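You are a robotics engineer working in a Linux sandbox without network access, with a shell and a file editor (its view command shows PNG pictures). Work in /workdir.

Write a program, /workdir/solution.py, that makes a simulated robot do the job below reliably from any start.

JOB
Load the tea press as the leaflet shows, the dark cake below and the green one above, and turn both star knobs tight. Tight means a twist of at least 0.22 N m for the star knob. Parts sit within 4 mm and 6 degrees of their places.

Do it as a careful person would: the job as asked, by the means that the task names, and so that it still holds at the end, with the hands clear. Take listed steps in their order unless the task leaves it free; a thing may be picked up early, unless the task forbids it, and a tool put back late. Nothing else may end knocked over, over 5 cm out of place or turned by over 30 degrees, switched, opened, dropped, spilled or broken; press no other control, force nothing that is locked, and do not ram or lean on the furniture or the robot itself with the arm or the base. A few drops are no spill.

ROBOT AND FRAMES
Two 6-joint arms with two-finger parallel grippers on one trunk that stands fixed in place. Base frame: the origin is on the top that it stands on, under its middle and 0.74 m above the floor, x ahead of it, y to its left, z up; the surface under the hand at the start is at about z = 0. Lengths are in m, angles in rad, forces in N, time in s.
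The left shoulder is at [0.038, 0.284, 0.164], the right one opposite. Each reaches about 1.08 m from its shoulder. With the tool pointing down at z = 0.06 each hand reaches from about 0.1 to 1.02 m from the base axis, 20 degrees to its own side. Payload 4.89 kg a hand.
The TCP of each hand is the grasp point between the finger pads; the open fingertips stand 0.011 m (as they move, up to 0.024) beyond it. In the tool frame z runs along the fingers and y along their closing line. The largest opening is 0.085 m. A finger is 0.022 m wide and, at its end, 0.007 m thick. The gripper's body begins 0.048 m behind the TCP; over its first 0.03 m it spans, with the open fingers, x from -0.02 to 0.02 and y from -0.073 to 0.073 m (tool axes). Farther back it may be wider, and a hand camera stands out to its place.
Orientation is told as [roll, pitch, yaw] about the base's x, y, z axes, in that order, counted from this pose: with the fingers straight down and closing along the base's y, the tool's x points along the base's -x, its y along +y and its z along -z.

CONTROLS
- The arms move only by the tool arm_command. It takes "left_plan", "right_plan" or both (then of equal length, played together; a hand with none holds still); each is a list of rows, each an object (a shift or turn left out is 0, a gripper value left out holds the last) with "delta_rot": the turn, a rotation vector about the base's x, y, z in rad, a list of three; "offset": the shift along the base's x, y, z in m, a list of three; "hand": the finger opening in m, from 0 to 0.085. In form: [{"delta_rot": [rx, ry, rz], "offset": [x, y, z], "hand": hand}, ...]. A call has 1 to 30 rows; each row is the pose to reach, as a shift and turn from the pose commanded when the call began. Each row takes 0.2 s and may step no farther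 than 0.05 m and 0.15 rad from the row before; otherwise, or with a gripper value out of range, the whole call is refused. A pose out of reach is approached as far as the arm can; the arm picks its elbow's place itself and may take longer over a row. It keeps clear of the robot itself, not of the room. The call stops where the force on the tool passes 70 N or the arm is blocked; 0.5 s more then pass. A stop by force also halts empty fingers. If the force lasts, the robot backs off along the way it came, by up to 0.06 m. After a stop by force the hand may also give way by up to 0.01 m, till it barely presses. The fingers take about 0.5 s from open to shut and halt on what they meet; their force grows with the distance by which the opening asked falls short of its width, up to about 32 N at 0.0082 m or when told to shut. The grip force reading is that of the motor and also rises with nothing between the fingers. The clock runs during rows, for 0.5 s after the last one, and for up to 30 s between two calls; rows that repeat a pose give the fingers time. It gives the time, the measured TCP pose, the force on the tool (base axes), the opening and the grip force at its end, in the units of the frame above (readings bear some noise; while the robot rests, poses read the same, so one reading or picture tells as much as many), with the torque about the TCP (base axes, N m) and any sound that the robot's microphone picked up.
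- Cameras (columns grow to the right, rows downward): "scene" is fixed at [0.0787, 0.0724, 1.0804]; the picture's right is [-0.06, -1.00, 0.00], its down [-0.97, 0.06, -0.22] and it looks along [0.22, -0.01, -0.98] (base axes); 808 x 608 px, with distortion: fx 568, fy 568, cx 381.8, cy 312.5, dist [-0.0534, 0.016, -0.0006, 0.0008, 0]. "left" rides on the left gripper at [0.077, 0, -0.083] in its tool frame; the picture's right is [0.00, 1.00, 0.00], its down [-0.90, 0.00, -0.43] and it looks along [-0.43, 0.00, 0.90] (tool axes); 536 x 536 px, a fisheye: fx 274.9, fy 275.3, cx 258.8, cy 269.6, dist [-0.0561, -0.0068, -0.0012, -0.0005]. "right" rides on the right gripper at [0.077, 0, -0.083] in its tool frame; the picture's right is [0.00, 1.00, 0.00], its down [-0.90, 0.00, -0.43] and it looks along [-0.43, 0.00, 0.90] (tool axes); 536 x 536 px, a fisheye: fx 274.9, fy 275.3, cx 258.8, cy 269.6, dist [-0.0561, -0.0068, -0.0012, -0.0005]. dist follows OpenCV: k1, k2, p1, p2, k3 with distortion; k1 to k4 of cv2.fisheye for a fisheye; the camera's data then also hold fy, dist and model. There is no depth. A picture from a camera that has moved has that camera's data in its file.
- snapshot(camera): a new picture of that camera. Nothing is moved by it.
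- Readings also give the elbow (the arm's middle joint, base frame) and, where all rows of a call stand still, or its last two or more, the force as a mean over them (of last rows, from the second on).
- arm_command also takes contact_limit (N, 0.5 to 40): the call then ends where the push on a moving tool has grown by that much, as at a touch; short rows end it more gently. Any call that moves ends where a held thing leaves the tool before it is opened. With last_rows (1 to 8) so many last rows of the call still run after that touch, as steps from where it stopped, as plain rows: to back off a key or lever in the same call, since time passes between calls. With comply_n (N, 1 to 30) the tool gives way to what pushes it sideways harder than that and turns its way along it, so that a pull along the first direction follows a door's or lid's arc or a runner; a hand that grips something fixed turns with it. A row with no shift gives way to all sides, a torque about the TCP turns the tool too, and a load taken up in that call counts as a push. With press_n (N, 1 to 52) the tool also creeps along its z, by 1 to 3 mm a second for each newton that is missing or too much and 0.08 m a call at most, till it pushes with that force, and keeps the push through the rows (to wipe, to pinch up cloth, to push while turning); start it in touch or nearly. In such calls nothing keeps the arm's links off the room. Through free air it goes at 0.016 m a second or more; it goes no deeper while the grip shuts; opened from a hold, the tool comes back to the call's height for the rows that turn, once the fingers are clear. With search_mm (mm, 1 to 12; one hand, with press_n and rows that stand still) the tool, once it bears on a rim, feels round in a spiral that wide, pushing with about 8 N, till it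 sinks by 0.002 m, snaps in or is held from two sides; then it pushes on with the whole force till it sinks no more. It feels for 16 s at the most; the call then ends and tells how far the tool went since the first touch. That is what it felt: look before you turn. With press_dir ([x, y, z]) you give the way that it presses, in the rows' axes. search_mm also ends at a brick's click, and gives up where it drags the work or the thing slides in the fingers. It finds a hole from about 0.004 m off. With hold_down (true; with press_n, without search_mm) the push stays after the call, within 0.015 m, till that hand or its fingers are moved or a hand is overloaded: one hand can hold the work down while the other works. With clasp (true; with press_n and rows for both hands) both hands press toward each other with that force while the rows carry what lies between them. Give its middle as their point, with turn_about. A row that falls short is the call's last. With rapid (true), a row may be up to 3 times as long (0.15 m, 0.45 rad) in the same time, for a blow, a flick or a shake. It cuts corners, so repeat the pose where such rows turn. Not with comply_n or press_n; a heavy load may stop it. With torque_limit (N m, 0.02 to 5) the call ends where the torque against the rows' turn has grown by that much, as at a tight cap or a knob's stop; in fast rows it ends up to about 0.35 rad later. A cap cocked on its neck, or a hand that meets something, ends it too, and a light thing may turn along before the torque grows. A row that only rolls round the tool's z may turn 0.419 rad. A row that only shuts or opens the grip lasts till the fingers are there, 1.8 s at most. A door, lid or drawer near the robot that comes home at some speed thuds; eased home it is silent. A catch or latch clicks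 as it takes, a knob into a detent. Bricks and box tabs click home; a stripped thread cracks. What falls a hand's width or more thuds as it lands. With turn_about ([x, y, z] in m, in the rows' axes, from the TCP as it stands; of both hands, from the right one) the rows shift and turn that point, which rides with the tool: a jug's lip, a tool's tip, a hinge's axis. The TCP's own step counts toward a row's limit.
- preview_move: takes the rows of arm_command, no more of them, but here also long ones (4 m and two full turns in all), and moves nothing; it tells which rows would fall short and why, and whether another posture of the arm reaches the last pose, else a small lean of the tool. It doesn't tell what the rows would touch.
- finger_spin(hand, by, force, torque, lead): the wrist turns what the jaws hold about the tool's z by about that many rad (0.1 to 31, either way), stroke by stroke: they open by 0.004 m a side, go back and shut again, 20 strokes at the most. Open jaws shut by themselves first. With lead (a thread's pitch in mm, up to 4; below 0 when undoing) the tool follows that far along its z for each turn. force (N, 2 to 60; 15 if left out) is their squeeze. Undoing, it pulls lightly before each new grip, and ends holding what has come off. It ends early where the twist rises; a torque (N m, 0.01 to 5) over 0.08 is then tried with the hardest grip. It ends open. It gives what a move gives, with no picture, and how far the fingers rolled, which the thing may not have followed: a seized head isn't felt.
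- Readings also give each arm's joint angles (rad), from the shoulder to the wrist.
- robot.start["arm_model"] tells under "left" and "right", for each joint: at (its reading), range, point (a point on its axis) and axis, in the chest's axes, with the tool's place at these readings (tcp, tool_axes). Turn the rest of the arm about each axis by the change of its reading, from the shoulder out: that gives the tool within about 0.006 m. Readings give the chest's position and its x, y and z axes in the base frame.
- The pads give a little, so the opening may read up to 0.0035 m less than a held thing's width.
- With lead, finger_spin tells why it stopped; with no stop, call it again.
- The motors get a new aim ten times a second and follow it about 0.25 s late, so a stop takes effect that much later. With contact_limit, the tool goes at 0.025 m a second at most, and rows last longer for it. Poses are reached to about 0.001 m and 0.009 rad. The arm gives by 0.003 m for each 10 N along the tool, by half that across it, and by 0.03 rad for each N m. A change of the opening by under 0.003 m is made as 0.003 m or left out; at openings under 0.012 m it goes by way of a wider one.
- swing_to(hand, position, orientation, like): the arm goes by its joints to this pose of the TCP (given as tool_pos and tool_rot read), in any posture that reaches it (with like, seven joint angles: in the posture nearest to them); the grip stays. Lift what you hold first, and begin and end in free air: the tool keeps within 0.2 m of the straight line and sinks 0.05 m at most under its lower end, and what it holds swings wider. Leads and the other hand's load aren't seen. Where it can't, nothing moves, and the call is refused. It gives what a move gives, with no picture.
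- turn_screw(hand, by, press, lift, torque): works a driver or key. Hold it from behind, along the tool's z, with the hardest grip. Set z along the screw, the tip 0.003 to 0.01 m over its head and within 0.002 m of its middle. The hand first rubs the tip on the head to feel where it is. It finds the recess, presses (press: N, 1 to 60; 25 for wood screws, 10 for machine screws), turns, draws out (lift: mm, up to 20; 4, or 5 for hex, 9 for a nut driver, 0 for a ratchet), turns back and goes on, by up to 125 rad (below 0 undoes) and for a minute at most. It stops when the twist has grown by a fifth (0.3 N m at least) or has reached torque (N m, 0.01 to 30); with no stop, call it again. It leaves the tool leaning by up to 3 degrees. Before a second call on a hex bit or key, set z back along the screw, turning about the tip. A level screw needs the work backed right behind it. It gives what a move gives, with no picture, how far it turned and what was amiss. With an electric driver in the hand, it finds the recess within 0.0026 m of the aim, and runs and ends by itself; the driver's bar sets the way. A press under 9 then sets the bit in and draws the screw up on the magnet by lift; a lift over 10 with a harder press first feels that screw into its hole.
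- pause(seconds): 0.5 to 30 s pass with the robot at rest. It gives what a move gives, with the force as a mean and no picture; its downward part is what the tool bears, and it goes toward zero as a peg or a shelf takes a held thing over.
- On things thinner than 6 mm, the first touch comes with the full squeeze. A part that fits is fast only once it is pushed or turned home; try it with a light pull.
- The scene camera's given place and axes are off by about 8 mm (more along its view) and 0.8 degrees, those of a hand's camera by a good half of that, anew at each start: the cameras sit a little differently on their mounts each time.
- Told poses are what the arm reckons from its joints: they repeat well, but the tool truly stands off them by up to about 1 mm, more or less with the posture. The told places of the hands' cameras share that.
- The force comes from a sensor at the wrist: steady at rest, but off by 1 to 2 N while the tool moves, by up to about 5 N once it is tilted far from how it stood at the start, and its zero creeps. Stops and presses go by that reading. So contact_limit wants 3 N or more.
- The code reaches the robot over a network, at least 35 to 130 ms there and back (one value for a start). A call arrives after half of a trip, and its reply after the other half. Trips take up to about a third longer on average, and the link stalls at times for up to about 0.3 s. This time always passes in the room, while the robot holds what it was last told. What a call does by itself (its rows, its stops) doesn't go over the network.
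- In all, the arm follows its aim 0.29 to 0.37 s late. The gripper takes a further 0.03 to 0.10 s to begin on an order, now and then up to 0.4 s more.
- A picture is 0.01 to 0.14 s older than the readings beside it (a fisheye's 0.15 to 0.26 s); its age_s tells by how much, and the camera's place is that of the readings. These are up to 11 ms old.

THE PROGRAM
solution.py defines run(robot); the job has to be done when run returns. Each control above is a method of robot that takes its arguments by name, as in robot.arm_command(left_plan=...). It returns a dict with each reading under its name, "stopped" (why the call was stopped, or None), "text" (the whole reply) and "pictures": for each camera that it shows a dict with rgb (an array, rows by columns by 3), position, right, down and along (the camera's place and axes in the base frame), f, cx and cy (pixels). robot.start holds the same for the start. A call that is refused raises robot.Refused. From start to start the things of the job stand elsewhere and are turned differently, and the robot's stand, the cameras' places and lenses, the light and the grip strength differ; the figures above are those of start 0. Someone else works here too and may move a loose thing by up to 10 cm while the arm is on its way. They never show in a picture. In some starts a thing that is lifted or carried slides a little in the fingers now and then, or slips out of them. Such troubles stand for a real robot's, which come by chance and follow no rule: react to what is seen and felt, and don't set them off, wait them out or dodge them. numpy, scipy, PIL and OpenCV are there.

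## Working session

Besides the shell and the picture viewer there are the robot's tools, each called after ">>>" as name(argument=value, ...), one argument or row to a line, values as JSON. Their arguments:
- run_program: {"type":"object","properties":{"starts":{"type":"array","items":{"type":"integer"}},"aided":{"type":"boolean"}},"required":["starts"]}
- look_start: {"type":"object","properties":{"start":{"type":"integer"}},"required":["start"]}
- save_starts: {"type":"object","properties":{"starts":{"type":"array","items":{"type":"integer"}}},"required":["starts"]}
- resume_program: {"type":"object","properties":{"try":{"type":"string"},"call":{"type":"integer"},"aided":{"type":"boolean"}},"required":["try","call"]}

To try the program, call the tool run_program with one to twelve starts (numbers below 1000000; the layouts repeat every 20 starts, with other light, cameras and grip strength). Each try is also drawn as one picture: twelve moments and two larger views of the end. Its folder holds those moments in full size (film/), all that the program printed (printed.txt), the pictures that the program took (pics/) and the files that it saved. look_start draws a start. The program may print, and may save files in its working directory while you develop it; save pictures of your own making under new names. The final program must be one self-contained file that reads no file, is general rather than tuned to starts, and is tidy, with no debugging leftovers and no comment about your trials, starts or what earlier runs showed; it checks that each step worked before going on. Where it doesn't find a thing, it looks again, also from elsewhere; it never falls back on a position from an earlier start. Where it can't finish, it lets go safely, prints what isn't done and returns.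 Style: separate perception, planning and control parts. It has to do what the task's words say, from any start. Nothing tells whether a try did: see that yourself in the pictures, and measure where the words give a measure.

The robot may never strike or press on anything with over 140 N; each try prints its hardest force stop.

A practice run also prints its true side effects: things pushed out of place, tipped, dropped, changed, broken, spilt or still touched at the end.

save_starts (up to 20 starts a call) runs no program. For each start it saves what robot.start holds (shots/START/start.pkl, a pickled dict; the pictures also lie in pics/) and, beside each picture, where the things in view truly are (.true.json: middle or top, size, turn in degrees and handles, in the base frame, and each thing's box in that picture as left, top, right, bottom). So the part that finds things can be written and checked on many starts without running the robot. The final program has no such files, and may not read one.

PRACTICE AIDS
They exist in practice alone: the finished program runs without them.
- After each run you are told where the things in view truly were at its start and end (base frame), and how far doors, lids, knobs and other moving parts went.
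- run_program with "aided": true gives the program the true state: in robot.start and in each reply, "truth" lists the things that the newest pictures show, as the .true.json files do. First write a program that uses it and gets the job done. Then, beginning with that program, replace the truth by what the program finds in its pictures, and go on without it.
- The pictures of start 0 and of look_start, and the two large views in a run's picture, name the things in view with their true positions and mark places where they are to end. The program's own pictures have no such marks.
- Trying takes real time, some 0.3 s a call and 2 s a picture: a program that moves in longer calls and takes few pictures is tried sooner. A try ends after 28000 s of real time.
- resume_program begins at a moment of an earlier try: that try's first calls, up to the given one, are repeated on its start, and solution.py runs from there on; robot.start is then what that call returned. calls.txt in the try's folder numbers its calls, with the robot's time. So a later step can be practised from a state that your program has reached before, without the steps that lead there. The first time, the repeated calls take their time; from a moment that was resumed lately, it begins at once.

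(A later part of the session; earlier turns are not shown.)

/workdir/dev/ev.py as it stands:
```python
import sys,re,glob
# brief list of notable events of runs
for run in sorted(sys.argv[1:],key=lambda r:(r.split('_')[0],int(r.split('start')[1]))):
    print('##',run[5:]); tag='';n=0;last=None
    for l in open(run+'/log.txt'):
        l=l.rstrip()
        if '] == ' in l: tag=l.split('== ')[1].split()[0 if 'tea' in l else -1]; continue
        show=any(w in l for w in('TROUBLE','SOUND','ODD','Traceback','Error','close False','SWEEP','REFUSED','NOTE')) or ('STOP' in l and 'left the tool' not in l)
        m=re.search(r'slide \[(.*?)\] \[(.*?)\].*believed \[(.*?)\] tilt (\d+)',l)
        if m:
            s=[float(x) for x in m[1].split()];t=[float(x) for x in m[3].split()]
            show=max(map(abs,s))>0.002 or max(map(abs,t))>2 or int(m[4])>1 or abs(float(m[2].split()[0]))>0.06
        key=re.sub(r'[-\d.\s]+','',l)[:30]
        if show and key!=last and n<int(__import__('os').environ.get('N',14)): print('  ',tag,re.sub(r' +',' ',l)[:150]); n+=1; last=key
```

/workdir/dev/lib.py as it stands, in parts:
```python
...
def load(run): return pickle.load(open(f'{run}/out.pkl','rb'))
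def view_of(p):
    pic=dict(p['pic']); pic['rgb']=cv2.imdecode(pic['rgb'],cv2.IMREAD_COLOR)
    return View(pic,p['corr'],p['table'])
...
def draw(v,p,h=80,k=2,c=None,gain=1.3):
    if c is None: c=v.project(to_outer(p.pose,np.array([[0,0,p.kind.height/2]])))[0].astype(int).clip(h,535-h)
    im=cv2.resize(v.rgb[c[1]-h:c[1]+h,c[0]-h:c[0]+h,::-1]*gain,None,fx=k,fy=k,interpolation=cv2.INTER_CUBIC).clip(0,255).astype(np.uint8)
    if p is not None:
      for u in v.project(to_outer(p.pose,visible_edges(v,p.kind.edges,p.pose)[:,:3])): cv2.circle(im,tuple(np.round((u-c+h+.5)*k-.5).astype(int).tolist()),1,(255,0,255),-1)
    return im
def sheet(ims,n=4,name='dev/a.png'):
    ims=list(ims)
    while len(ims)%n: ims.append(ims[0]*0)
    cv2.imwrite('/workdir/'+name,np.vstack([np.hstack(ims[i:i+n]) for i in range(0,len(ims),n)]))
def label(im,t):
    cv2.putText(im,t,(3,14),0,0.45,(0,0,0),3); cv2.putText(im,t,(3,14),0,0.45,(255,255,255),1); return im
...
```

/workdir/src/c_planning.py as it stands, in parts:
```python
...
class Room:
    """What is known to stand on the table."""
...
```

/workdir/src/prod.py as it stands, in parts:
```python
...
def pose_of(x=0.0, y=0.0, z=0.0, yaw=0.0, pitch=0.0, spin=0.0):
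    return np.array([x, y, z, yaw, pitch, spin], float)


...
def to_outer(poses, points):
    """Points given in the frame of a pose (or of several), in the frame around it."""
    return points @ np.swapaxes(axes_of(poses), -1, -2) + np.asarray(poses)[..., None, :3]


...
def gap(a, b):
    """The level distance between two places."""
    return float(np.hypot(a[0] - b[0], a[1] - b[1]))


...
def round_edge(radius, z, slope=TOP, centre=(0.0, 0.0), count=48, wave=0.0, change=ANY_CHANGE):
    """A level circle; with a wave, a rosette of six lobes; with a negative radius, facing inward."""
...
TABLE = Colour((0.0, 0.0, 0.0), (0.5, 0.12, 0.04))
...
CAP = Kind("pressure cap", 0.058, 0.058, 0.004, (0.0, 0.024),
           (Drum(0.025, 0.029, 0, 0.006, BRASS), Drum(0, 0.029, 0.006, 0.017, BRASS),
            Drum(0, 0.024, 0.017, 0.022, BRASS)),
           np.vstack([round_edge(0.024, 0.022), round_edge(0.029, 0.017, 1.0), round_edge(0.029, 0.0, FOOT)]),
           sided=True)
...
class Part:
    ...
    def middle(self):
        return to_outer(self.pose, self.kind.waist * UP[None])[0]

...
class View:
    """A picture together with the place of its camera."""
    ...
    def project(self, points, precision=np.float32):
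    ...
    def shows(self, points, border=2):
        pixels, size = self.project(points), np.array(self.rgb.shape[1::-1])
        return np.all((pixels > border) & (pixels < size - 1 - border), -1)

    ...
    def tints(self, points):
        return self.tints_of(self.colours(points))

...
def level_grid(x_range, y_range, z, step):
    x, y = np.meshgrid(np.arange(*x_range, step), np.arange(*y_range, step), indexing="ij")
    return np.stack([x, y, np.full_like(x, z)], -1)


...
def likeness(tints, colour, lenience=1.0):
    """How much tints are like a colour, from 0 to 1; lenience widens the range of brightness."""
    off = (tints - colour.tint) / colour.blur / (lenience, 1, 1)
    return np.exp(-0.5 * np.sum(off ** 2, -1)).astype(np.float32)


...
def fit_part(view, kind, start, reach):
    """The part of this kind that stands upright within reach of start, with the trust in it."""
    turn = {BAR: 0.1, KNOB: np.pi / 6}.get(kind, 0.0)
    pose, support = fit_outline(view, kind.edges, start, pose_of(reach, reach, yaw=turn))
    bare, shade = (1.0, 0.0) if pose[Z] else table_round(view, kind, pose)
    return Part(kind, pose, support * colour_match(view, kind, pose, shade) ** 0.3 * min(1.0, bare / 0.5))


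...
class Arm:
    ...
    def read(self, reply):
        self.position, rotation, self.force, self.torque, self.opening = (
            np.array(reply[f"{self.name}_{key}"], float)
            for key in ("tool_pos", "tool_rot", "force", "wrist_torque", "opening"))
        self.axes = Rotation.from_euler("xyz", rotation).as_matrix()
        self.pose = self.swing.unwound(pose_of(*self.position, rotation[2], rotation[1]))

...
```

>>> run_program(
  starts=[40,41,42,45,33,35,36,37],
  aided=true,
)

```text
start 40: the program ran to its end; ended at 575 s after 360 calls; force stops 0; side effects: none; picture: runs/022_start40/film.png
truly, at the start (base frame, m): mould ring middle [0.432, 0.061, 0.015], turned -159.0 degrees; dark tea cake middle [0.286, 0.331, 0.009], turned 177.0 degrees; plunger middle [0.426, 0.32, 0.012], turned -98.0 degrees; mould ring middle [0.283, -0.139, 0.015], turned 74.0 degrees; green tea cake middle [0.38, -0.145, 0.009], turned 70.0 degrees; plunger middle [0.17, -0.243, 0.012], turned 97.0 degrees; pressure cap middle [0.181, 0.211, 0.011], turned -104.0 degrees; yoke bar middle [0.18, 0.057, 0.009], turned -87.0 degrees; star knob middle [0.334, -0.355, 0.012], turned 138.0 degrees; star knob middle [0.09, 0.037, 0.012], turned 130.0 degrees; leaflet middle [0.613, 0.154, 0.133], turned -83.0 degrees
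truly, at the end (base frame, m): mould ring middle [0.314, 0.05, 0.031], turned -114.0 degrees; plunger middle [0.315, 0.051, 0.053], turned -101.0 degrees; mould ring middle [0.315, 0.05, 0.072], turned 88.0 degrees; plunger middle [0.315, 0.05, 0.094], turned 93.0 degrees; pressure cap middle [0.314, 0.051, 0.111], turned -100.0 degrees; yoke bar middle [0.315, 0.05, 0.131], turned -90.0 degrees; star knob middle [0.315, 0.115, 0.159], turned -59.0 degrees; star knob middle [0.315, -0.015, 0.159], turned 110.0 degrees; leaflet middle [0.613, 0.154, 0.133], turned -83.0 degrees

start 41: the program ran to its end; ended at 1335 s after 663 calls; force stops 0; side effects: none; picture: runs/022_start41/film.png
truly, at the start (base frame, m): mould ring middle [0.432, 0.21, 0.015], turned -99.0 degrees; dark tea cake middle [0.034, 0.179, 0.009], turned 121.0 degrees; plunger middle [0.347, 0.306, 0.012], turned 87.0 degrees; mould ring middle [0.215, -0.249, 0.015], turned 14.0 degrees; green tea cake middle [0.458, -0.092, 0.009], turned -128.0 degrees; plunger middle [0.433, 0.045, 0.012], turned 131.0 degrees; pressure cap middle [0.25, 0.35, 0.011], turned 157.0 degrees; yoke bar middle [0.166, 0.149, 0.009], turned -78.0 degrees; star knob middle [0.259, -0.123, 0.012], turned 36.0 degrees; star knob middle [0.333, -0.081, 0.012], turned -89.0 degrees; leaflet middle [0.649, 0.007, 0.133], turned -89.0 degrees
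truly, at the end (base frame, m): mould ring middle [0.315, 0.099, 0.031], turned -98.0 degrees; plunger middle [0.317, 0.099, 0.094], turned 152.0 degrees; mould ring middle [0.316, 0.098, 0.072], turned 26.0 degrees; plunger middle [0.316, 0.098, 0.053], turned 39.0 degrees; pressure cap middle [0.053, 0.027, 0.029], turned -72.0 degrees; yoke bar middle [0.166, 0.149, 0.009], turned -78.0 degrees; star knob middle [0.259, -0.123, 0.012], turned 36.0 degrees; star knob middle [0.333, -0.081, 0.012], turned -89.0 degrees; leaflet middle [0.649, 0.007, 0.133], turned -89.0 degrees
Stopped because no pressure cap was found.  Not done: putting in the pressure cap; putting in the yoke bar; setting a star knob on its rod; setting a star knob on its rod; tightening the knobs

start 42: the program ran to its end; ended at 1828 s after 902 calls; force stops 0; side effects: none; picture: runs/022_start42/film.png
truly, at the start (base frame, m): mould ring middle [0.327, 0.232, 0.015], turned 33.0 degrees; dark tea cake middle [0.305, 0.374, 0.009], turned 39.0 degrees; plunger middle [0.343, 0.468, 0.012], turned -19.0 degrees; mould ring middle [0.476, 0.158, 0.015], turned -125.0 degrees; green tea cake middle [0.294, -0.161, 0.009], turned -54.0 degrees; plunger middle [0.402, -0.155, 0.012], turned 111.0 degrees; pressure cap middle [0.109, 0.236, 0.011], turned -6.0 degrees; yoke bar middle [0.113, 0.029, 0.009], turned -77.0 degrees; star knob middle [0.263, -0.376, 0.012], turned -105.0 degrees; star knob middle [0.474, 0.023, 0.012], turned -2.0 degrees; leaflet middle [0.654, 0.097, 0.133], turned -86.0 degrees
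truly, at the end (base frame, m): mould ring middle [0.364, 0.051, 0.031], turned 18.0 degrees; plunger middle [0.363, 0.05, 0.094], turned -27.0 degrees; mould ring middle [0.364, 0.051, 0.072], turned -155.0 degrees; plunger middle [0.364, 0.051, 0.053], turned 149.0 degrees; pressure cap middle [0.521, 0.442, 0.011], turned -30.0 degrees; yoke bar middle [0.113, 0.029, 0.009], turned -77.0 degrees; star knob middle [0.263, -0.376, 0.012], turned -105.0 degrees; star knob middle [0.474, 0.023, 0.012], turned -2.0 degrees; leaflet middle [0.654, 0.097, 0.133], turned -86.0 degrees
Stopped because the pressure cap slipped from the jaws.  Not done: putting in the pressure cap; putting in the yoke bar; setting a star knob on its rod; setting a star knob on its rod; tightening the knobs

start 45: the program ran to its end; ended at 1827 s after 929 calls; force stops 0; side effects: none; picture: runs/022_start45/film.png
truly, at the start (base frame, m): mould ring middle [0.199, 0.231, 0.015], turned 38.0 degrees; dark tea cake middle [0.397, 0.398, 0.009], turned -83.0 degrees; plunger middle [0.069, 0.166, 0.012], turned 94.0 degrees; mould ring middle [0.362, -0.127, 0.015], turned 74.0 degrees; green tea cake middle [0.422, -0.03, 0.009], turned 85.0 degrees; plunger middle [0.156, -0.053, 0.012], turned -4.0 degrees; pressure cap middle [0.27, 0.439, 0.011], turned 28.0 degrees; yoke bar middle [0.415, 0.253, 0.009], turned 131.0 degrees; star knob middle [0.171, 0.039, 0.012], turned 29.0 degrees; star knob middle [0.443, -0.301, 0.012], turned -158.0 degrees; leaflet middle [0.603, 0.053, 0.133], turned -90.0 degrees
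truly, at the end (base frame, m): mould ring middle [0.316, 0.1, 0.031], turned 30.0 degrees; plunger middle [0.316, 0.099, 0.094], turned 27.0 degrees; mould ring middle [0.316, 0.1, 0.072], turned 90.0 degrees; plunger middle [0.316, 0.1, 0.053], turned 90.0 degrees; pressure cap middle [0.339, 0.353, 0.011], turned 48.0 degrees; yoke bar middle [0.422, 0.244, 0.009], turned 129.0 degrees; star knob middle [0.171, 0.039, 0.012], turned 29.0 degrees; star knob middle [0.443, -0.301, 0.012], turned -158.0 degrees; leaflet middle [0.603, 0.053, 0.133], turned -90.0 degrees
Stopped because the right arm did not arrive (fell short).  Not done: putting in the pressure cap; putting in the yoke bar; setting a star knob on its rod; setting a star knob on its rod; tightening the knobs
The hand could not be withdrawn because the right arm did not arrive (fell short).

start 33: the program ran to its end; ended at 245 s after 189 calls; force stops 0; side effects: none; picture: runs/022_start33/film.png
truly, at the start (base frame, m): mould ring middle [0.356, 0.005, 0.015], turned -143.0 degrees; dark tea cake middle [0.28, 0.362, 0.009], turned 145.0 degrees; plunger middle [0.285, 0.271, 0.012], turned 52.0 degrees; mould ring middle [0.286, -0.116, 0.015], turned -30.0 degrees; green tea cake middle [0.387, -0.245, 0.009], turned 154.0 degrees; plunger middle [0.232, -0.351, 0.012], turned -147.0 degrees; pressure cap middle [0.184, 0.374, 0.011], turned -22.0 degrees; yoke bar middle [0.115, -0.113, 0.009], turned -90.0 degrees; star knob middle [0.11, 0.039, 0.012], turned 61.0 degrees; star knob middle [0.194, -0.209, 0.012], turned -106.0 degrees; leaflet middle [0.553, -0.033, 0.133], turned -96.0 degrees
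truly, at the end (base frame, m): mould ring middle [0.265, 0.049, 0.031], turned 172.0 degrees; dark tea cake middle [0.265, 0.051, 0.033], turned 155.0 degrees; plunger middle [0.256, 0.362, 0.012], turned 106.0 degrees; mould ring middle [0.286, -0.116, 0.015], turned -30.0 degrees; green tea cake middle [0.387, -0.245, 0.009], turned 154.0 degrees; plunger middle [0.232, -0.351, 0.012], turned -147.0 degrees; pressure cap middle [0.184, 0.374, 0.011], turned -22.0 degrees; yoke bar middle [0.115, -0.113, 0.009], turned -90.0 degrees; star knob middle [0.11, 0.039, 0.012], turned 61.0 degrees; star knob middle [0.194, -0.209, 0.012], turned -106.0 degrees
Stopped because the right arm did not arrive (fell short).  Not done: putting in the plunger; putting in the mould ring; putting in the green tea cake; putting in the plunger; putting in the pressure cap; putting in the yoke bar; setting a star knob on its rod; setting a star knob on its rod; tightening the knobs
The hand could not be withdrawn because the right arm did not arrive (fell short).

start 35: the program ran to its end; ended at 1429 s after 785 calls; force stops 0; side effects: none; picture: runs/022_start35/film.png
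truly, at the start (base frame, m): mould ring middle [0.125, 0.121, 0.015], turned -19.0 degrees; dark tea cake middle [0.099, 0.034, 0.009], turned 101.0 degrees; plunger middle [0.376, -0.115, 0.012], turned 6.0 degrees; mould ring middle [0.22, -0.314, 0.015], turned -106.0 degrees; green tea cake middle [0.317, -0.264, 0.009], turned 56.0 degrees; plunger middle [0.285, -0.153, 0.012], turned 61.0 degrees; pressure cap middle [0.512, 0.277, 0.011], turned -72.0 degrees; yoke bar middle [0.392, 0.093, 0.009], turned 119.0 degrees; star knob middle [0.148, -0.077, 0.012], turned -158.0 degrees; star knob middle [0.319, -0.441, 0.012], turned -86.0 degrees; leaflet middle [0.587, -0.093, 0.133], turned -86.0 degrees
truly, at the end (base frame, m): 
Stopped because the star knob slipped from the jaws.  Not done: setting a star knob on its rod; tightening the knobs

start 36: the program ran to its end; ended at 591 s after 367 calls; force stops 0; side effects: none; picture: runs/022_start36/film.png
truly, at the start (base frame, m): mould ring middle [0.216, 0.297, 0.015], turned -93.0 degrees; dark tea cake middle [0.225, 0.154, 0.009], turned 18.0 degrees; plunger middle [0.481, 0.211, 0.012], turned -127.0 degrees; mould ring middle [0.411, -0.006, 0.015], turned 6.0 degrees; green tea cake middle [0.116, -0.083, 0.009], turned 18.0 degrees; plunger middle [0.319, 0.176, 0.012], turned 30.0 degrees; pressure cap middle [0.376, 0.329, 0.011], turned -40.0 degrees; yoke bar middle [0.207, -0.031, 0.009], turned -75.0 degrees; star knob middle [0.334, -0.191, 0.012], turned 8.0 degrees; star knob middle [0.294, -0.289, 0.012], turned 62.0 degrees; leaflet middle [0.609, -0.116, 0.133], turned -103.0 degrees
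truly, at the end (base frame, m): mould ring middle [0.315, 0.001, 0.072], turned -108.0 degrees; dark tea cake middle [0.317, 0.0, 0.032], turned 10.0 degrees; plunger middle [0.315, 0.001, 0.094], turned -128.0 degrees; mould ring middle [0.315, 0.001, 0.031], turned -39.0 degrees; green tea cake middle [0.316, 0.001, 0.073], turned 19.0 degrees; plunger middle [0.316, 0.0, 0.053], turned 33.0 degrees; pressure cap middle [0.315, 0.0, 0.111], turned -39.0 degrees; yoke bar middle [0.316, 0.0, 0.131], turned -90.0 degrees; star knob middle [0.315, -0.065, 0.159], turned 136.0 degrees; star knob middle [0.315, 0.065, 0.159], turned -2.0 degrees; leaflet middle [0.609, -0.116, 0.133], turned -103.0 degrees

start 37: the program ran to its end; ended at 435 s after 302 calls; force stops 0; side effects: none; picture: runs/022_start37/film.png
truly, at the start (base frame, m): mould ring middle [0.325, 0.265, 0.015], turned 13.0 degrees; dark tea cake middle [0.412, 0.361, 0.009], turned 143.0 degrees; plunger middle [0.174, 0.178, 0.012], turned -137.0 degrees; mould ring middle [0.274, -0.255, 0.015], turned 121.0 degrees; green tea cake middle [0.464, -0.282, 0.009], turned -36.0 degrees; plunger middle [0.458, -0.094, 0.012], turned -6.0 degrees; pressure cap middle [0.202, 0.039, 0.011], turned 157.0 degrees; yoke bar middle [0.464, 0.059, 0.009], turned -104.0 degrees; star knob middle [0.279, -0.053, 0.012], turned 41.0 degrees; star knob middle [0.455, -0.184, 0.012], turned 99.0 degrees; leaflet middle [0.66, 0.165, 0.133], turned -103.0 degrees
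truly, at the end (base frame, m): mould ring middle [0.365, 0.051, 0.031], turned -25.0 degrees; plunger middle [0.365, 0.052, 0.094], turned -137.0 degrees; mould ring middle [0.366, 0.052, 0.072], turned 151.0 degrees; green tea cake middle [0.365, 0.051, 0.073], turned -65.0 degrees; plunger middle [0.365, 0.051, 0.053], turned -51.0 degrees; pressure cap middle [0.195, 0.115, 0.011], turned -13.0 degrees; yoke bar middle [0.464, 0.059, 0.009], turned -104.0 degrees; star knob middle [0.279, -0.053, 0.012], turned 41.0 degrees; star knob middle [0.455, -0.184, 0.012], turned 99.0 degrees
Stopped because the right arm did not arrive (fell short).  Not done: putting in the pressure cap; putting in the yoke bar; setting a star knob on its rod; setting a star knob on its rod; tightening the knobs
The hand could not be withdrawn because the right arm did not arrive (fell short).
```

```bash
cd /workdir; N=22 python3 dev/ev.py runs/022_start{40,36,33,37} | grep -v "SOUND\|slipped" | cut -c1-170
```

```text
## 022_start33
   plunger [123 195] NOTE DROP plunger at [ 0.221 -0.02 0.14 ] lean -1.204
   plunger [134 211] NOTE HUNT [0.242 0.336 0.012] tilt 0 t1.31 | err [-0. -0. 0.] true tilt 0 6s
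   plunger [158 236] TROUBLE the right arm did not arrive (fell short) [ 0.2424 0.3346 0.2013 -0.735 0.003 0. ]
## 022_start36
   dark [100 163] NOTE DROP dark tea cake at [0.153 0.09 0.141] lean 1.203
   dark [111 180] NOTE HUNT [0.196 0.122 0.008] tilt 0 t0.90 | err [ 0. 0. -0.] true tilt 0 2s
   knob [257 391] NOTE DROP star knob at [-0.065 0. 0.214] lean 0.0
   knob [270 407] NOTE HUNT [ 0.188 -0.053 0.014] tilt 178 t0.95 | err [-146. 138. -42.] true tilt 0 4s
   knob [287 448] close True [ 0.189 -0.0535 0.0105] 1.05 lean 1.0 0.0395 NOTE odd
   knob [292 458] NOTE aside right [0.1088 0.1322 0.0206] [ 2.355 -0.703]
   knob [301 472] NOTE HUNT [0.111 0.135 0.02 ] tilt 90 t0.69 | err [ 1. 0. -1.] true tilt 90 3s
   knob [309 492] close True [0.1071 0.1391 0.0201] 0.69 lean -0.7 0.0409 NOTE odd
   knob [315 504] NOTE aside right [0.1083 0.2 0.0178] [-0.009 0.871]
   knob [324 516] NOTE HUNT [0.108 0.2 0.012] tilt 0 t1.03 | err [ 0. 0. -0.] true tilt 0 3s
## 022_start37
   ring [80 136] NOTE DROP mould ring at [0. 0. 0.074] lean 0.0
   ring [89 150] NOTE felt top -0.0009
   cap [202 314] NOTE DROP pressure cap at [-0.012 0.164 0.14 ] lean 1.201
   cap [213 331] NOTE HUNT [ 0.216 -0.001 0.014] tilt 167 t1.84 | err [-1. 0. 3.] true tilt 180 8s
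   cap [220 356] close True [ 0.2159 -0.0009 0.0138] 1.84 lean -0.7 0.0576 NOTE odd
   cap [225 365] NOTE aside right [0.1994 0.0277 0.0301] [1.559 0.995]
   cap [234 380] NOTE HUNT [ 0.205 -0.03 0.012] tilt 174 t1.90 | err [-0. 1. 1.] true tilt 180 6s
   cap [241 401] close True [ 0.2045 -0.03 0.0117] 1.9 lean -0.7 0.0576 NOTE odd
   cap [246 410] TROUBLE the right arm did not arrive (fell short) [ 0.1995 0.0063 0.0626 -1.567 0.998 0. ]
## 022_start40
   dark [103 156] NOTE DROP dark tea cake at [0.281 0.027 0.14 ] lean 1.199
   dark [114 172] NOTE HUNT [0.236 0.344 0.008] tilt 0 t0.89 | err [-1. 1. -0.] true tilt 0 2s
   dark [126 194] slide [ 0. 0. -0.004] [0. 0.] | true-believed [-0.7 0.4 -4.5] tilt 0
   knob [276 430] NOTE aside right [0.1597 0.0753 0.0175] [1.573 0.299]
   knob [285 443] NOTE HUNT [0.16 0.074 0.012] tilt 0 t1.01 | err [-0. 1. 0.] true tilt 0 5s
   knob [317 502] NOTE DROP star knob at [-0.087 -0.07 0.187] lean 0.0
   knob [328 514] NOTE HUNT [ 0.512 -0.032 0.012] tilt 0 t0.93 | err [ 1. 1. -0.] true tilt 0 3s
```

```bash
cd /workdir; N=34 python3 dev/ev.py runs/022_start{41,42,45,35} | grep -v "SOUND\|SWEEP" | cut -c1-150; grep -n "^\[15[0-9]" runs/022_start33/log.txt | cut -c1-200 | head; grep -n "^15[5-9]\|^ *15[5-9]" runs/022_start33/calls.txt | cut -c1-250
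```

```text
## 022_start35
   ring [85 139] NOTE DROP mould ring at [0.123 0.14 0.14 ] lean -1.196
   ring [86 141] TROUBLE the mould ring slipped from the jaws [ 0.1247 0.1215 0.1395 3.5762 -1.196 0. ] | true-believed [-131.8 0.7 9.1] tilt 180
   ring [96 156] NOTE HUNT [0.167 0.139 0.015] tilt 0 t0.91 | err [3. 0. 0.] true tilt 180 4s
   ring [108 180] slide [ 0. 0. -0.0002] [0. 0.] | true-believed [-0.5 0.4 -0.6] tilt 180
   dark [125 204] close False [0.0991 0.0327 0.0085] 0.61 lean 0.0 0.0628
   dark [134 220] NOTE HUNT [0.1 0.032 0.008] tilt 0 t0.99 | err [ 1. -1. -0.] true tilt 0 2s
   dark [146 244] NOTE aside right [0.1157 0.16 0.0082] [ 3.1452 -0.291 ]
   dark [155 255] NOTE HUNT [0.117 0.159 0.008] tilt 0 t0.93 | err [ 1. -2. -0.] true tilt 0 2s
   plunger [184 300] slide [0. 0. 0.0004] [0. 0.] | true-believed [ -93.3 -122.1 -67. ] tilt 0
   bar [282 453] NOTE DROP yoke bar at [ 0.032 -0.054 0.216] lean 0.0
   bar [283 454] TROUBLE the yoke bar slipped from the jaws [ 0.3201 0.0323 0.2155 -1.366 0. 0. ] | true-believed [ -45.1 84.2 -187.3] tilt 0
   bar [295 468] NOTE HUNT [0.416 0.048 0.009] tilt 0 t1.13 | err [ 24. -45. 0.] true tilt 0 4s
   bar [314 504] slide [0. 0. 0.] [0. 0.] | true-believed [ -93.3 128.2 -169.1] tilt 0
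   knob [336 537] NOTE DROP star knob at [-0.076 0.117 0.14 ] lean 1.197
   knob [337 538] TROUBLE the star knob slipped from the jaws [ 0.1487 -0.0754 0.1398 -1.213 1.197 0. ] | true-believed [119.2 -2.1 -28.6] tilt 0
   knob [348 556] NOTE HUNT [0.112 0.033 0.011] tilt 177 t0.90 | err [-36. 110. -1.] true tilt 0 3s
   knob [365 599] close True [0.1123 0.0314 0.0085] 1.0 lean -0.7 0.0408 NOTE odd
   knob [370 608] NOTE aside left [0.4005 0.1801 0.0217] [-1.566 0.993]
   knob [379 619] NOTE HUNT [0.402 0.18 0.021] tilt 92 t0.68 | err [254. 257. 9.] true tilt 0 5s
   knob [387 639] close True [0.4024 0.185 0.0208] 0.68 lean 1.0 0.0408 NOTE odd
   knob [392 647] NOTE aside left [0.3993 0.2501 0.0181] [ 1.567 -0.613]
   knob [401 658] NOTE HUNT [0.401 0.251 0.012] tilt 0 t0.97 | err [253. 328. 0.] true tilt 0 3s
   knob [414 684] slide [0. 0. 0.0002] [0. 0.] | true-believed [ 25.3 114.7 -170.4] tilt 0
   knob [437 732] NOTE DROP star knob at [-0.442 -0.053 0.14 ] lean -1.206
   knob [438 733] TROUBLE the star knob slipped from the jaws [ 0.3194 -0.4424 0.1402 -2.335 -1.206 0. ] | true-believed [-119.9 -2. -28. ] tilt 0
   knob [448 746] NOTE HUNT [ 0.237 -0.53 0.011] tilt 180 t0.91 | err [-82. -89. -1.] true tilt 0 3s
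   knob [505 852] NOTE HUNT [ 0.266 -0.066 0.159] tilt 2 t0.53 | err [118. 11. 147.] true tilt 0 3s
   knob [540 934] TROUBLE no star knob was found [ 0.1921 0.1851 0.2182 -0.962 0.003 0. ]
## 022_start41
   dark [101 168] NOTE aside right [ 0.1597 -0.0845 0.0082] [1.572 0.302]
   dark [110 182] NOTE HUNT [ 0.16 -0.085 0.008] tilt 0 t0.96 | err [-0. -1. -0.] true tilt 0 2s
   dark [122 205] slide [ 0. 0. -0.0044] [0. 0.] | true-believed [-1.1 0. -3.5] tilt 0
   plunger [141 232] NOTE DROP plunger at [-0.001 -0. 0.185] lean -0.002
   plunger [142 234] TROUBLE the plunger slipped from the jaws [ 0.3157 0.0987 0.1848 -0.787 -0.002 0. ] | true-believed [ -0.1 -2.7 -113.6] tilt 7
   plunger [150 246] NOTE felt top 0.0024
   plunger [161 260] NOTE HUNT [0.314 0.094 0.059] tilt 6 t1.37 | err [ 0. -1. 3.] true tilt 8 5s
   plunger [169 284] close True [0.3142 0.0945 0.059 ] 1.37 lean 0.0 0.0576 NOTE odd
   plunger [174 293] NOTE aside right [ 0.1613 -0.0793 0.0155] [ 0.784 -0.107]
   plunger [183 307] NOTE HUNT [ 0.162 -0.079 0.012] tilt 0 t1.50 | err [-0. 0. 0.] true tilt 0 5s
   green [235 414] NOTE DROP green tea cake at [-0.055 -0.042 0.199] lean 0.0
   green [236 415] TROUBLE the green tea cake slipped from the jaws [ 0.3586 0.0459 0.1991 -0.789 0. 0. ] | true-believed [ -4.3 1.4 -154.5] tilt 0
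   green [248 431] NOTE HUNT [0.358 0.05 0.024] tilt 8 t0.97 | err [ 2. -0. -1.] true tilt 0 2s
   green [248 431] NOTE DRAG [0.3578 0.05 0.0241]
   green [255 451] NOTE dragged [ 0.4435 0.0177 0.1246 -0.527 0.3 ]
   green [264 464] NOTE HUNT [0.367 0.046 0.025] tilt 8 t0.95 | err [ 1. -0. -0.] true tilt 0 2s
   green [272 485] close True [0.3674 0.0455 0.0246] 0.95 lean 0.0 0.0464 NOTE odd
   green [277 494] NOTE aside left [ 0.4419 -0.0822 0.0082] [-0.786 -0.147]
   green [286 507] NOTE HUNT [ 0.442 -0.08 0.008] tilt 0 t1.04 | err [ 1. 1. -0.] true tilt 0 1s
   cap [345 616] NOTE DROP pressure cap at [0.032 0.002 0.23 ] lean 0.005
   cap [346 617] TROUBLE the pressure cap slipped from the jaws [0.3133 0.131 0.2298 1.298 0.005 0. ] | true-believed [-169.6 222. -189.6] tilt 93
   cap [358 632] NOTE HUNT [0.058 0.029 0.034] tilt 87 t0.04 | err [5. 2. 5.] true tilt 93 5s
   cap [406 735] NOTE HUNT [0.055 0.027 0.031] tilt 85 t0.07 | err [ 2. -0. 2.] true tilt 93 6s
   cap [433 801] TROUBLE no pressure cap was found [ 0.5772 -0.1036 0.2195 1.196 0.004 0. ]
   cap [482 905] NOTE HUNT [0.06 0.026 0.035] tilt 88 t-0.13 | err [ 7. -1. 6.] true tilt 93 5s
   cap [509 974] TROUBLE no pressure cap was found [ 0.1212 0.0266 0.2198 -0.56 0. 0. ]
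## 022_start42
   plunger [119 183] close False [ 0.4012 -0.1539 0.012 ] 0.92 lean 0.0 0.0744
   plunger [128 195] NOTE HUNT [ 0.481 -0.189 0.012] tilt 0 t1.54 | err [-0. 1. 0.] true tilt 0 6s
   green [188 289] NOTE DROP green tea cake at [-0.154 0.046 0.188] lean -0.002
   green [189 290] TROUBLE the green tea cake slipped from the jaws [ 0.3181 -0.103 0.1875 0.597 -0.002 0. ] | true-believed [ 11.6 -5.1 -143.4] tilt 
   green [199 304] NOTE HUNT [ 0.33 -0.099 0.024] tilt 89 t0.63 | err [-1. 1. -0.] true tilt 90 2s
   green [206 323] close True [ 0.3304 -0.0995 0.0238] 0.63 lean 1.0 0.0468 NOTE odd
   green [211 331] NOTE aside right [ 0.3659 -0.1655 0.011 ] [-0.78 -0.562]
   green [220 343] NOTE HUNT [ 0.365 -0.166 0.008] tilt 0 t1.07 | err [-1. 1. -0.] true tilt 180 2s
   green [232 364] slide [0. 0. 0.] [0. 0.] | true-believed [-2.6 0.5 0.2] tilt 180
   plunger [254 406] NOTE DROP plunger at [ 0.264 -0.051 0.08 ] lean 0.005
   plunger [255 407] TROUBLE the plunger slipped from the jaws [0.4156 0.3135 0.0798 0.684 0.005 0. ] | true-believed [ -1.5 6.3 -52.6] tilt 0
   plunger [265 420] NOTE HUNT [0.409 0.317 0.012] tilt 0 t1.45 | err [-1. -0. 0.] true tilt 0 4s
   cap [299 494] NOTE DROP pressure cap at [0.185 0.257 0.141] lean -1.199
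   cap [300 496] TROUBLE the pressure cap slipped from the jaws [ 0.1078 0.2367 0.1405 2.707 -1.199 0. ] | true-believed [-145.9 -1. 32.4] tilt 180
   cap [310 509] NOTE HUNT [0.171 0.209 0.015] tilt 169 t1.86 | err [-1. 1. 4.] true tilt 180 6s
   cap [318 534] close True [0.1713 0.2093 0.0143] 1.86 lean 1.0 0.0576 NOTE odd
   cap [323 543] NOTE aside right [0.2089 0.24 0.0301] [-0.002 -0.7 ]
   cap [332 556] NOTE HUNT [0.268 0.235 0.015] tilt 167 t1.79 | err [0. 0. 4.] true tilt 180 5s
   cap [340 578] close True [0.2684 0.2352 0.0143] 1.79 lean -0.7 0.058 NOTE odd
   cap [345 587] NOTE aside right [0.2917 0.2393 0.0299] [3.128 1.002]
   cap [354 598] NOTE HUNT [0.354 0.235 0.012] tilt 172 t1.78 | err [1. 1. 1.] true tilt 180 6s
   cap [361 624] close True [0.354 0.2352 0.0119] 1.78 lean -0.7 0.0576 NOTE odd
   cap [366 632] NOTE aside right [0.3733 0.2394 0.0311] [3.1432 1. ]
   cap [375 644] NOTE HUNT [0.429 0.247 0.015] tilt 175 t1.80 | err [-1. 1. 4.] true tilt 180 5s
   cap [387 690] close True [0.4295 0.2468 0.0143] 1.8 lean -0.7 0.058 NOTE odd
   cap [392 699] NOTE aside left [0.409 0.288 0.0305] [-2.347 1.009]
   cap [401 712] NOTE HUNT [0.447 0.336 0.014] tilt 172 t1.82 | err [-1. 0. 3.] true tilt 180 6s
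   cap [409 737] close True [0.4473 0.3362 0.0132] 1.82 lean 1.0 0.0576 NOTE odd
   cap [414 746] NOTE aside left [0.4474 0.3683 0.0302] [ 0.787 -0.702]
   cap [423 760] NOTE HUNT [0.484 0.414 0.013] tilt 166 t1.84 | err [-1. 1. 2.] true tilt 180 5s
   cap [431 782] close True [0.4839 0.4141 0.0129] 1.84 lean -0.7 0.058 NOTE odd
   cap [436 791] NOTE aside left [0.4491 0.4092 0.0298] [-2.358 1.003]
## 022_start45
   ring [79 135] close False [0.1998 0.2304 0.015 ] 0.86 lean 0.0 0.0745
   ring [88 147] NOTE HUNT [0.049 0.053 0.057] tilt 51 t0.41 | err [-183. -229. 42.] true tilt 0 3s
   ring [122 240] close False [-0.1324 -0.1321 0.028 ] 0.75 lean -0.7 0.0739 NOTE odd
   ring [140 280] NOTE HUNT [-0.035 -0.062 0.067] tilt 60 t0.03 | err [-397. 65. 52.] true tilt 0 4s
   ring [187 332] NOTE aside left [ 0.2361 -0.1599 0.0149] [0.003 0.306]
   ring [196 344] NOTE HUNT [ 0.365 -0.127 0.017] tilt 12 t0.60 | err [3. 0. 2.] true tilt 0 4s
   ring [214 380] NOTE DRAG [ 0.3637 -0.1275 0.0154]
   ring [221 404] NOTE dragged [ 0.3794 -0.1852 0.1355 -0.004 -0.005 ]
   ring [230 416] NOTE HUNT [ 0.236 -0.159 0.019] tilt 8 t0.76 | err [2. 2. 4.] true tilt 0 3s
   plunger [291 515] NOTE DROP plunger at [-0.154 0.159 0.14 ] lean 1.4
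   plunger [292 516] TROUBLE the plunger slipped from the jaws [ 0.1567 -0.0525 0.1396 0.015 1.4 0. ] | true-believed [115. -0.4 -63.2] tilt 0
   plunger [303 536] NOTE HUNT [ 0.1 -0.053 0.012] tilt 0 t1.42 | err [ 1. 1. -0.] true tilt 0 4s
   green [358 637] NOTE DROP green tea cake at [-0.131 -0.106 0.14 ] lean -1.197
   green [359 638] TROUBLE the green tea cake slipped from the jaws [ 0.4215 -0.031 0.1402 1.178 -1.197 0. ] | true-believed [-97.2 -1.6 -91.5] tilt 0
   green [369 654] NOTE HUNT [0.45 0.033 0.008] tilt 0 t1.06 | err [ 1. 1. -0.] true tilt 0 2s
   green [379 672] TROUBLE the green tea cake slipped from the jaws [ 0.4495 0.0322 0.0731 -0.45 -0.004 0. ] | true-believed [ -2.7 8.1 -44.8] tilt 0
   green [389 685] NOTE HUNT [0.451 0.04 0.008] tilt 0 t1.08 | err [ 0. -1. -1.] true tilt 0 2s
   plunger [417 730] TROUBLE the plunger slipped from the jaws [0.074 0.1785 0.0679 1.302 0.298 0. ] | true-believed [ 10.4 1.4 -42.3] tilt 0
   plunger [427 746] NOTE HUNT [0.072 0.174 0.012] tilt 0 t1.41 | err [1. 1. 0.] true tilt 0 4s
   plunger [438 768] NOTE DROP plunger at [-0.001 -0. 0.201] lean 0.0
   plunger [439 770] TROUBLE the plunger slipped from the jaws [0.3158 0.0983 0.2008 2.356 0. 0. ] | true-believed [ 0.5 -0.6 -91. ] tilt 0
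   plunger [447 783] NOTE felt top -0.0017
   cap [466 823] NOTE aside left [0.4373 0.3967 0.0112] [0.792 0.292]
   cap [475 836] NOTE HUNT [0.437 0.397 0.008] tilt 179 t1.93 | err [ 1. 1. -3.] true tilt 0 5s
   cap [483 858] close True [0.437 0.3967 0.008 ] 1.93 lean -0.7 0.058 NOTE odd
   cap [489 873] NOTE aside left [0.3888 0.3878 0.0311] [0.777 0.997]
   cap [498 887] NOTE HUNT [0.394 0.384 0.029] tilt 89 t0.81 | err [ 1. 1. -0.] true tilt 90 5s
   cap [507 916] close True [0.3948 0.3842 0.0286] 0.81 lean 1.0 0.0577 NOTE odd
   cap [512 927] NOTE aside left [0.4453 0.3949 0.0136] [-0.782 -0.564]
   cap [521 939] NOTE HUNT [0.447 0.397 0.009] tilt 179 t1.91 | err [ 1. 2. -2.] true tilt 0 5s
   cap [529 962] close True [0.4467 0.3965 0.0081] 1.91 lean 1.0 0.0577 NOTE odd
39:[150 233] preview right hand would fall short: row 1, 2, 3, 4, 5, 6, 7, 8, 9, 10, 11, 12, 13, 14, 15, 16, 17 (row 1: the arm would meet the other arm; short by 0.015 m and 0.0 ra
40:[151 233] preview right hand would fall short: row 1, 2, 3, 4, 5, 6, 7, 8, 9, 10 (row 1: the arm would meet the other arm; short by 0.015 m and 0.0 rad; another posture of the ar
41:[152 233] preview right hand would fall short: row 1, 2, 3, 4, 5 (row 1: the arm would meet the other arm; short by 0.015 m and 0.0 rad; another posture of the arm reaches the la
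42:[153 233] preview right hand would fall short: row 1, 2, 3 (row 1: the arm would meet the other arm; short by 0.015 m and 0.0 rad; another posture of the arm reaches the last pos
43:[154 233] preview right hand would fall short: row 1, 2, 3, 4, 5, 6, 7, 8, 9, 10, 11, 12, 13, 14, 15 (row 1: the arm would meet the other arm; short by 0.015 m and 0.017 rad; no 
44:[155 233] preview right hand would fall short: row 1, 2, 3, 4, 5, 6, 7, 8, 9 (row 1: the arm would meet the other arm; short by 0.013 m and 0.017 rad; another posture of the arm 
45:[156 233] preview right hand would fall short: row 1, 2, 3, 4 (row 1: the arm would meet the other arm; short by 0.013 m and 0.017 rad; another posture of the arm reaches the las
46:[157 233] preview right hand would fall short: row 1, 2 (row 1: the arm would meet the other arm; short by 0.012 m and 0.017 rad; another posture of the arm reaches the last pose
47:[158 236] TROUBLE the right arm did not arrive (fell short) [ 0.2424  0.3346  0.2013 -0.735   0.003   0.    ] 
48:[158 236] == plunger
155:155 234.3 s preview_move
156:156 234.5 s preview_move
157:157 234.5 s preview_move
158:158 236.1 s arm_command
159:159 236.2 s preview_move
```

```bash
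cd /workdir; grep -n "^\[24[1-9]" runs/022_start37/log.txt | cut -c1-210; grep -m3 "preview" runs/022_start45/log.txt | cut -c1-10; grep -B3 -A3 -m1 "fell short" runs/022_start45/log.txt | cut -c1-220;  grep -h preview runs/022_*/log.txt | grep -o "(row [0-9]*: [a-z ']*" | sed 's/row [0-9]*//' | sort | uniq -c; cat > dev/hunts.py <<'E'
exec(open('/workdir/dev/lib.py').read())
def hunts(pattern):
    for run in sorted(glob.glob(pattern)):
        o=load(run)
        for h in o.get('hunts',[]):
            P=[p for p in o['pics'] if p['n']<=h['n']][-h['count']:]
            room=Room([]); room.leaflet=h['leaflet']
            yield run[5:],h,P,partial(room.distance,solids=h['solids'])
E
cat > dev/t18.py <<'E'
exec(open('/workdir/dev/hunts.py').read())
ims=[]
for run,h,P,d in hunts('runs/022_*'):
    if (run[-2:],h['n']) in (('41',358),('45',88),('45',475),('42',310),('45',196),('35',448)):
        c={'41':(0.053,0.027,0.03),'35':(0.237,-0.53,0.01)}.get(run[-2:],None) or {88:(0.17,0.27,0.01),475:(0.437,0.397,0.01),310:(0.171,0.209,0.01),196:(0.365,-0.127,0.01)}[h['n']]
        for p in P:
            v=view_of(p); hh=150 if h['n']==88 else 60
            ims.append(label(cv2.resize(draw(v,None,h=hh,k=2,c=v.project(np.array([c]))[0].astype(int).clip(hh,535-hh),gain=1.1),(200,200),interpolation=cv2.INTER_AREA),f"{run[-2:]} {h['n']}"))
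sheet(ims,6)
E
python3 dev/t18.py
```

```text
67:[241 401] close True [ 0.2045 -0.03    0.0117] 1.9 lean -0.7 0.0576 NOTE odd
68:[241 401] SET ASIDE [179.96  133.721]
69:[246 410] TROUBLE the right arm did not arrive (fell short) [ 0.1995  0.0063  0.0626 -1.567   0.998   0.    ] 
70:[247 412] == pressure cap
71:[247 412] EXAMINE pressure cap [0.2    0.0544]
72:[248 412] preview right hand would fall short: row 1, 2, 3, 4 (row 1: the arm would meet the robot's body; short by 0.151 m and 0.0 rad; another posture of the arm reaches the la
73:[249 412] preview right hand would fall short: row 1, 2, 3, 4 (row 1: the arm would meet the robot's body; short by 0.151 m and 0.0 rad; another posture of the arm reaches the la
[98 168] p
[102 179] 
[106 185] 
[922 1820] TROUBLE the pressure cap slipped from the jaws [ 0.3254  0.3539  0.0666 -0.012  -0.499   0.    ] | true-believed [-15.1  -0.8 -43. ] tilt 180
[923 1821] == pressure cap
[923 1821] EXAMINE pressure cap [0.3254 0.3539]
[924 1822] TROUBLE the right arm did not arrive (fell short) [ 0.3254  0.3543  0.2218 -0.012  -0.499   0.    ] 
[925 1823] TROUBLE the right arm did not arrive (fell short) [ 0.3254  0.3544  0.2216 -0.012  -0.499   0.    ] 
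[926 1824] TROUBLE the right arm did not arrive (fell short) [ 0.3254  0.3544  0.2216 -0.012  -0.499   0.    ] 
[927 1825] TROUBLE the right arm did not arrive (fell short) [ 0.3254  0.3544  0.2216 -0.012  -0.499   0.    ] 
      1 (: joint 
     90 (: the arm would meet the other arm
     78 (: the arm would meet the robot's body
```

View /workdir/dev/a.png

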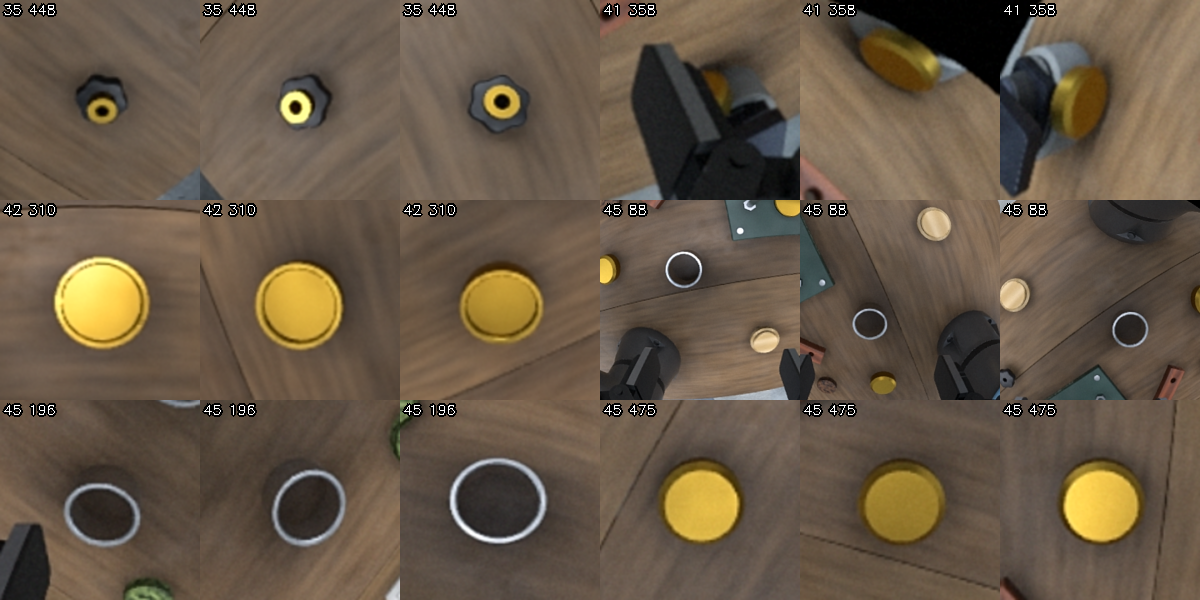

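```bash
cd /workdir; cat > dev/t19.py <<'E'
exec(open('/workdir/dev/hunts.py').read())
np.set_printoptions(precision=2)
def rim(view,pose):
    l=[view.tints(to_outer(pose,round_edge(r,CAP.height)[:,:3])[None])[0,:,0] for r in (0.0272,0.020)]
    return np.median(l[0]-l[1])
S={0:[],1:[]}
for run in sorted(glob.glob('runs/02[12]_*')):
    P=[p for p in load(run)['pics'] if p['truth'] and p['held'] is None and p['table'] is not None and 'close_on' not in p['who'] and 'sight_in_hand' not in p['who']]
    P=[p for p in P if p['tag']=='pressure cap'][:14]+P[:8]
    for p in P:
        for t in p['truth']:
            if t['name']=='pressure cap' and t['centre'][2]<0.013 and gap(t['centre'],p['pose'])<0.25:
                v=view_of(p); f=fit_part(v,CAP,pose_of(*t['centre'][:2]),0.012)
                if f.trust>0.4 and v.project(f.middle[None])[0,1]<330: S[int(t['tilt']>90)].append((rim(v,f.pose),f.trust,gap(f.pose,t['centre'])*1e3))
for k,a in S.items(): a=np.array(a); print(k,len(a),np.percentile(a[:,0],[0,2,10,50,90,98,100]),np.median(a[:,1:],0))
for run,h,P,d in hunts('runs/022_*'):
    k=KIND[h['kind']]; c=np.mean(h['area'],1); T=[t for t in h['truth'] if gap(t['centre'],c)<0.15 and (gap(t['centre'],P[0]['press'])>0.01 or t['tilt']%180>3)]
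    if not T or k is CAP: continue
    t=min(T,key=lambda t:gap(t['centre'],c)); F=[fit_part(view_of(p),k,pose_of(*t['centre'][:2],0,np.radians(t['yaw'])),0.012) for p in P]
    xy=np.array([f.pose[:2] for f in F]); print(k.name[:6],t['tilt'],t['centre'][2],'%.1f'%(1e3*np.linalg.norm(xy-xy.mean(0),axis=1).max()),'%.2f'%min(f.trust for f in F),end=' | ')
print()
for s in range(0,20,2):
    v=View(pickle.load(open(f'shots/{s}/start.pkl','rb'))['pictures']['scene']); g=level_grid((-0.4,1.0),(-0.9,0.9),0,0.01); L=(likeness(v.tints(g),TABLE,2)>0.3)&v.shows(g)
    xs=g[:,0,0][L[:,50:130].mean(1)>0.2]; r=L[60:90].mean(0)>0.4; i=90; j=90
    while r[i-1] or r[i-2] or i>60: i-=1
    while j<178 and(r[j+1] or r[min(j+2,179)] or j<120): j+=1
    print(s,xs.min().round(2),xs.max().round(2),g[0,i,1].round(2),g[0,j,1].round(2),end=' | ')
E
python3 dev/t19.py
```

```text
0 67 [-0.99 -0.97 -0.87 -0.48 -0.14 -0.04  0.04] [0.95 1.15]
1 19 [-0.74 -0.51 -0.08  0.03  0.2   0.25  0.27] [0.9  1.74]
plunge 0 0.012 0.8 0.88 | mould  180 0.015 0.2 0.83 | dark t 0 0.009 0.4 0.87 | dark t 0 0.009 0.4 0.97 | yoke b 0 0.009 9.7 0.19 | yoke b 0 0.009 2.4 0.05 | star k 0 0.012 13.2 0.01 | star k 0 0.012 9.2 0.01 | star k 0 0.012 21.0 0.00 | star k 0 0.012 4.8 0.02 | star k 0 0.012 5.9 0.02 | star k 0 0.012 9.1 0.02 | star k 0 0.012 6.9 0.02 | dark t 0 0.009 0.3 0.90 | star k 0 0.056 5.4 0.01 | star k 90 0.021 5.0 0.12 | star k 0 0.012 0.6 0.95 | dark t 0 0.009 0.2 0.92 | star k 0 0.012 0.4 0.95 | star k 0 0.159 22.5 0.00 | star k 0 0.012 0.6 0.87 | dark t 0 0.009 0.4 0.98 | plunge 8 0.056 16.0 0.00 | plunge 0 0.012 1.1 0.89 | green  0 0.025 9.8 0.15 | green  0 0.025 6.1 0.62 | green  0 0.009 0.8 0.80 | plunge 0 0.012 0.7 0.92 | plunge 0 0.012 0.7 0.83 | green  90 0.024 7.8 0.33 | green  180 0.009 1.2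 0.84 | plunge 0 0.012 0.7 0.89 | mould  0 0.015 0.2 0.84 | mould  0 0.015 0.3 0.92 | mould  0 0.015 0.4 0.90 | mould  0 0.015 0.3 0.89 | mould  0 0.015 0.4 0.93 | mould  0 0.015 0.4 0.92 | plunge 0 0.012 0.7 0.96 | green  0 0.009 2.3 0.76 | green  0 0.009 1.2 0.85 | plunge 0 0.012 0.7 0.91 | 
0 -0.11 0.77 -0.61 0.66 | 2 -0.06 0.55 -0.35 0.7 | 4 -0.09 0.7 -0.59 0.68 | 6 -0.04 0.6 -0.62 0.55 | 8 -0.07 0.68 -0.69 0.6 | 10 -0.01 0.73 -0.61 0.59 | 12 -0.1 0.59 -0.47 0.63 | 14 -0.03 0.76 -0.54 0.69 | 16 -0.1 0.75 -0.6 0.63 | 18 -0.06 0.67 -0.68 0.6 | 
```

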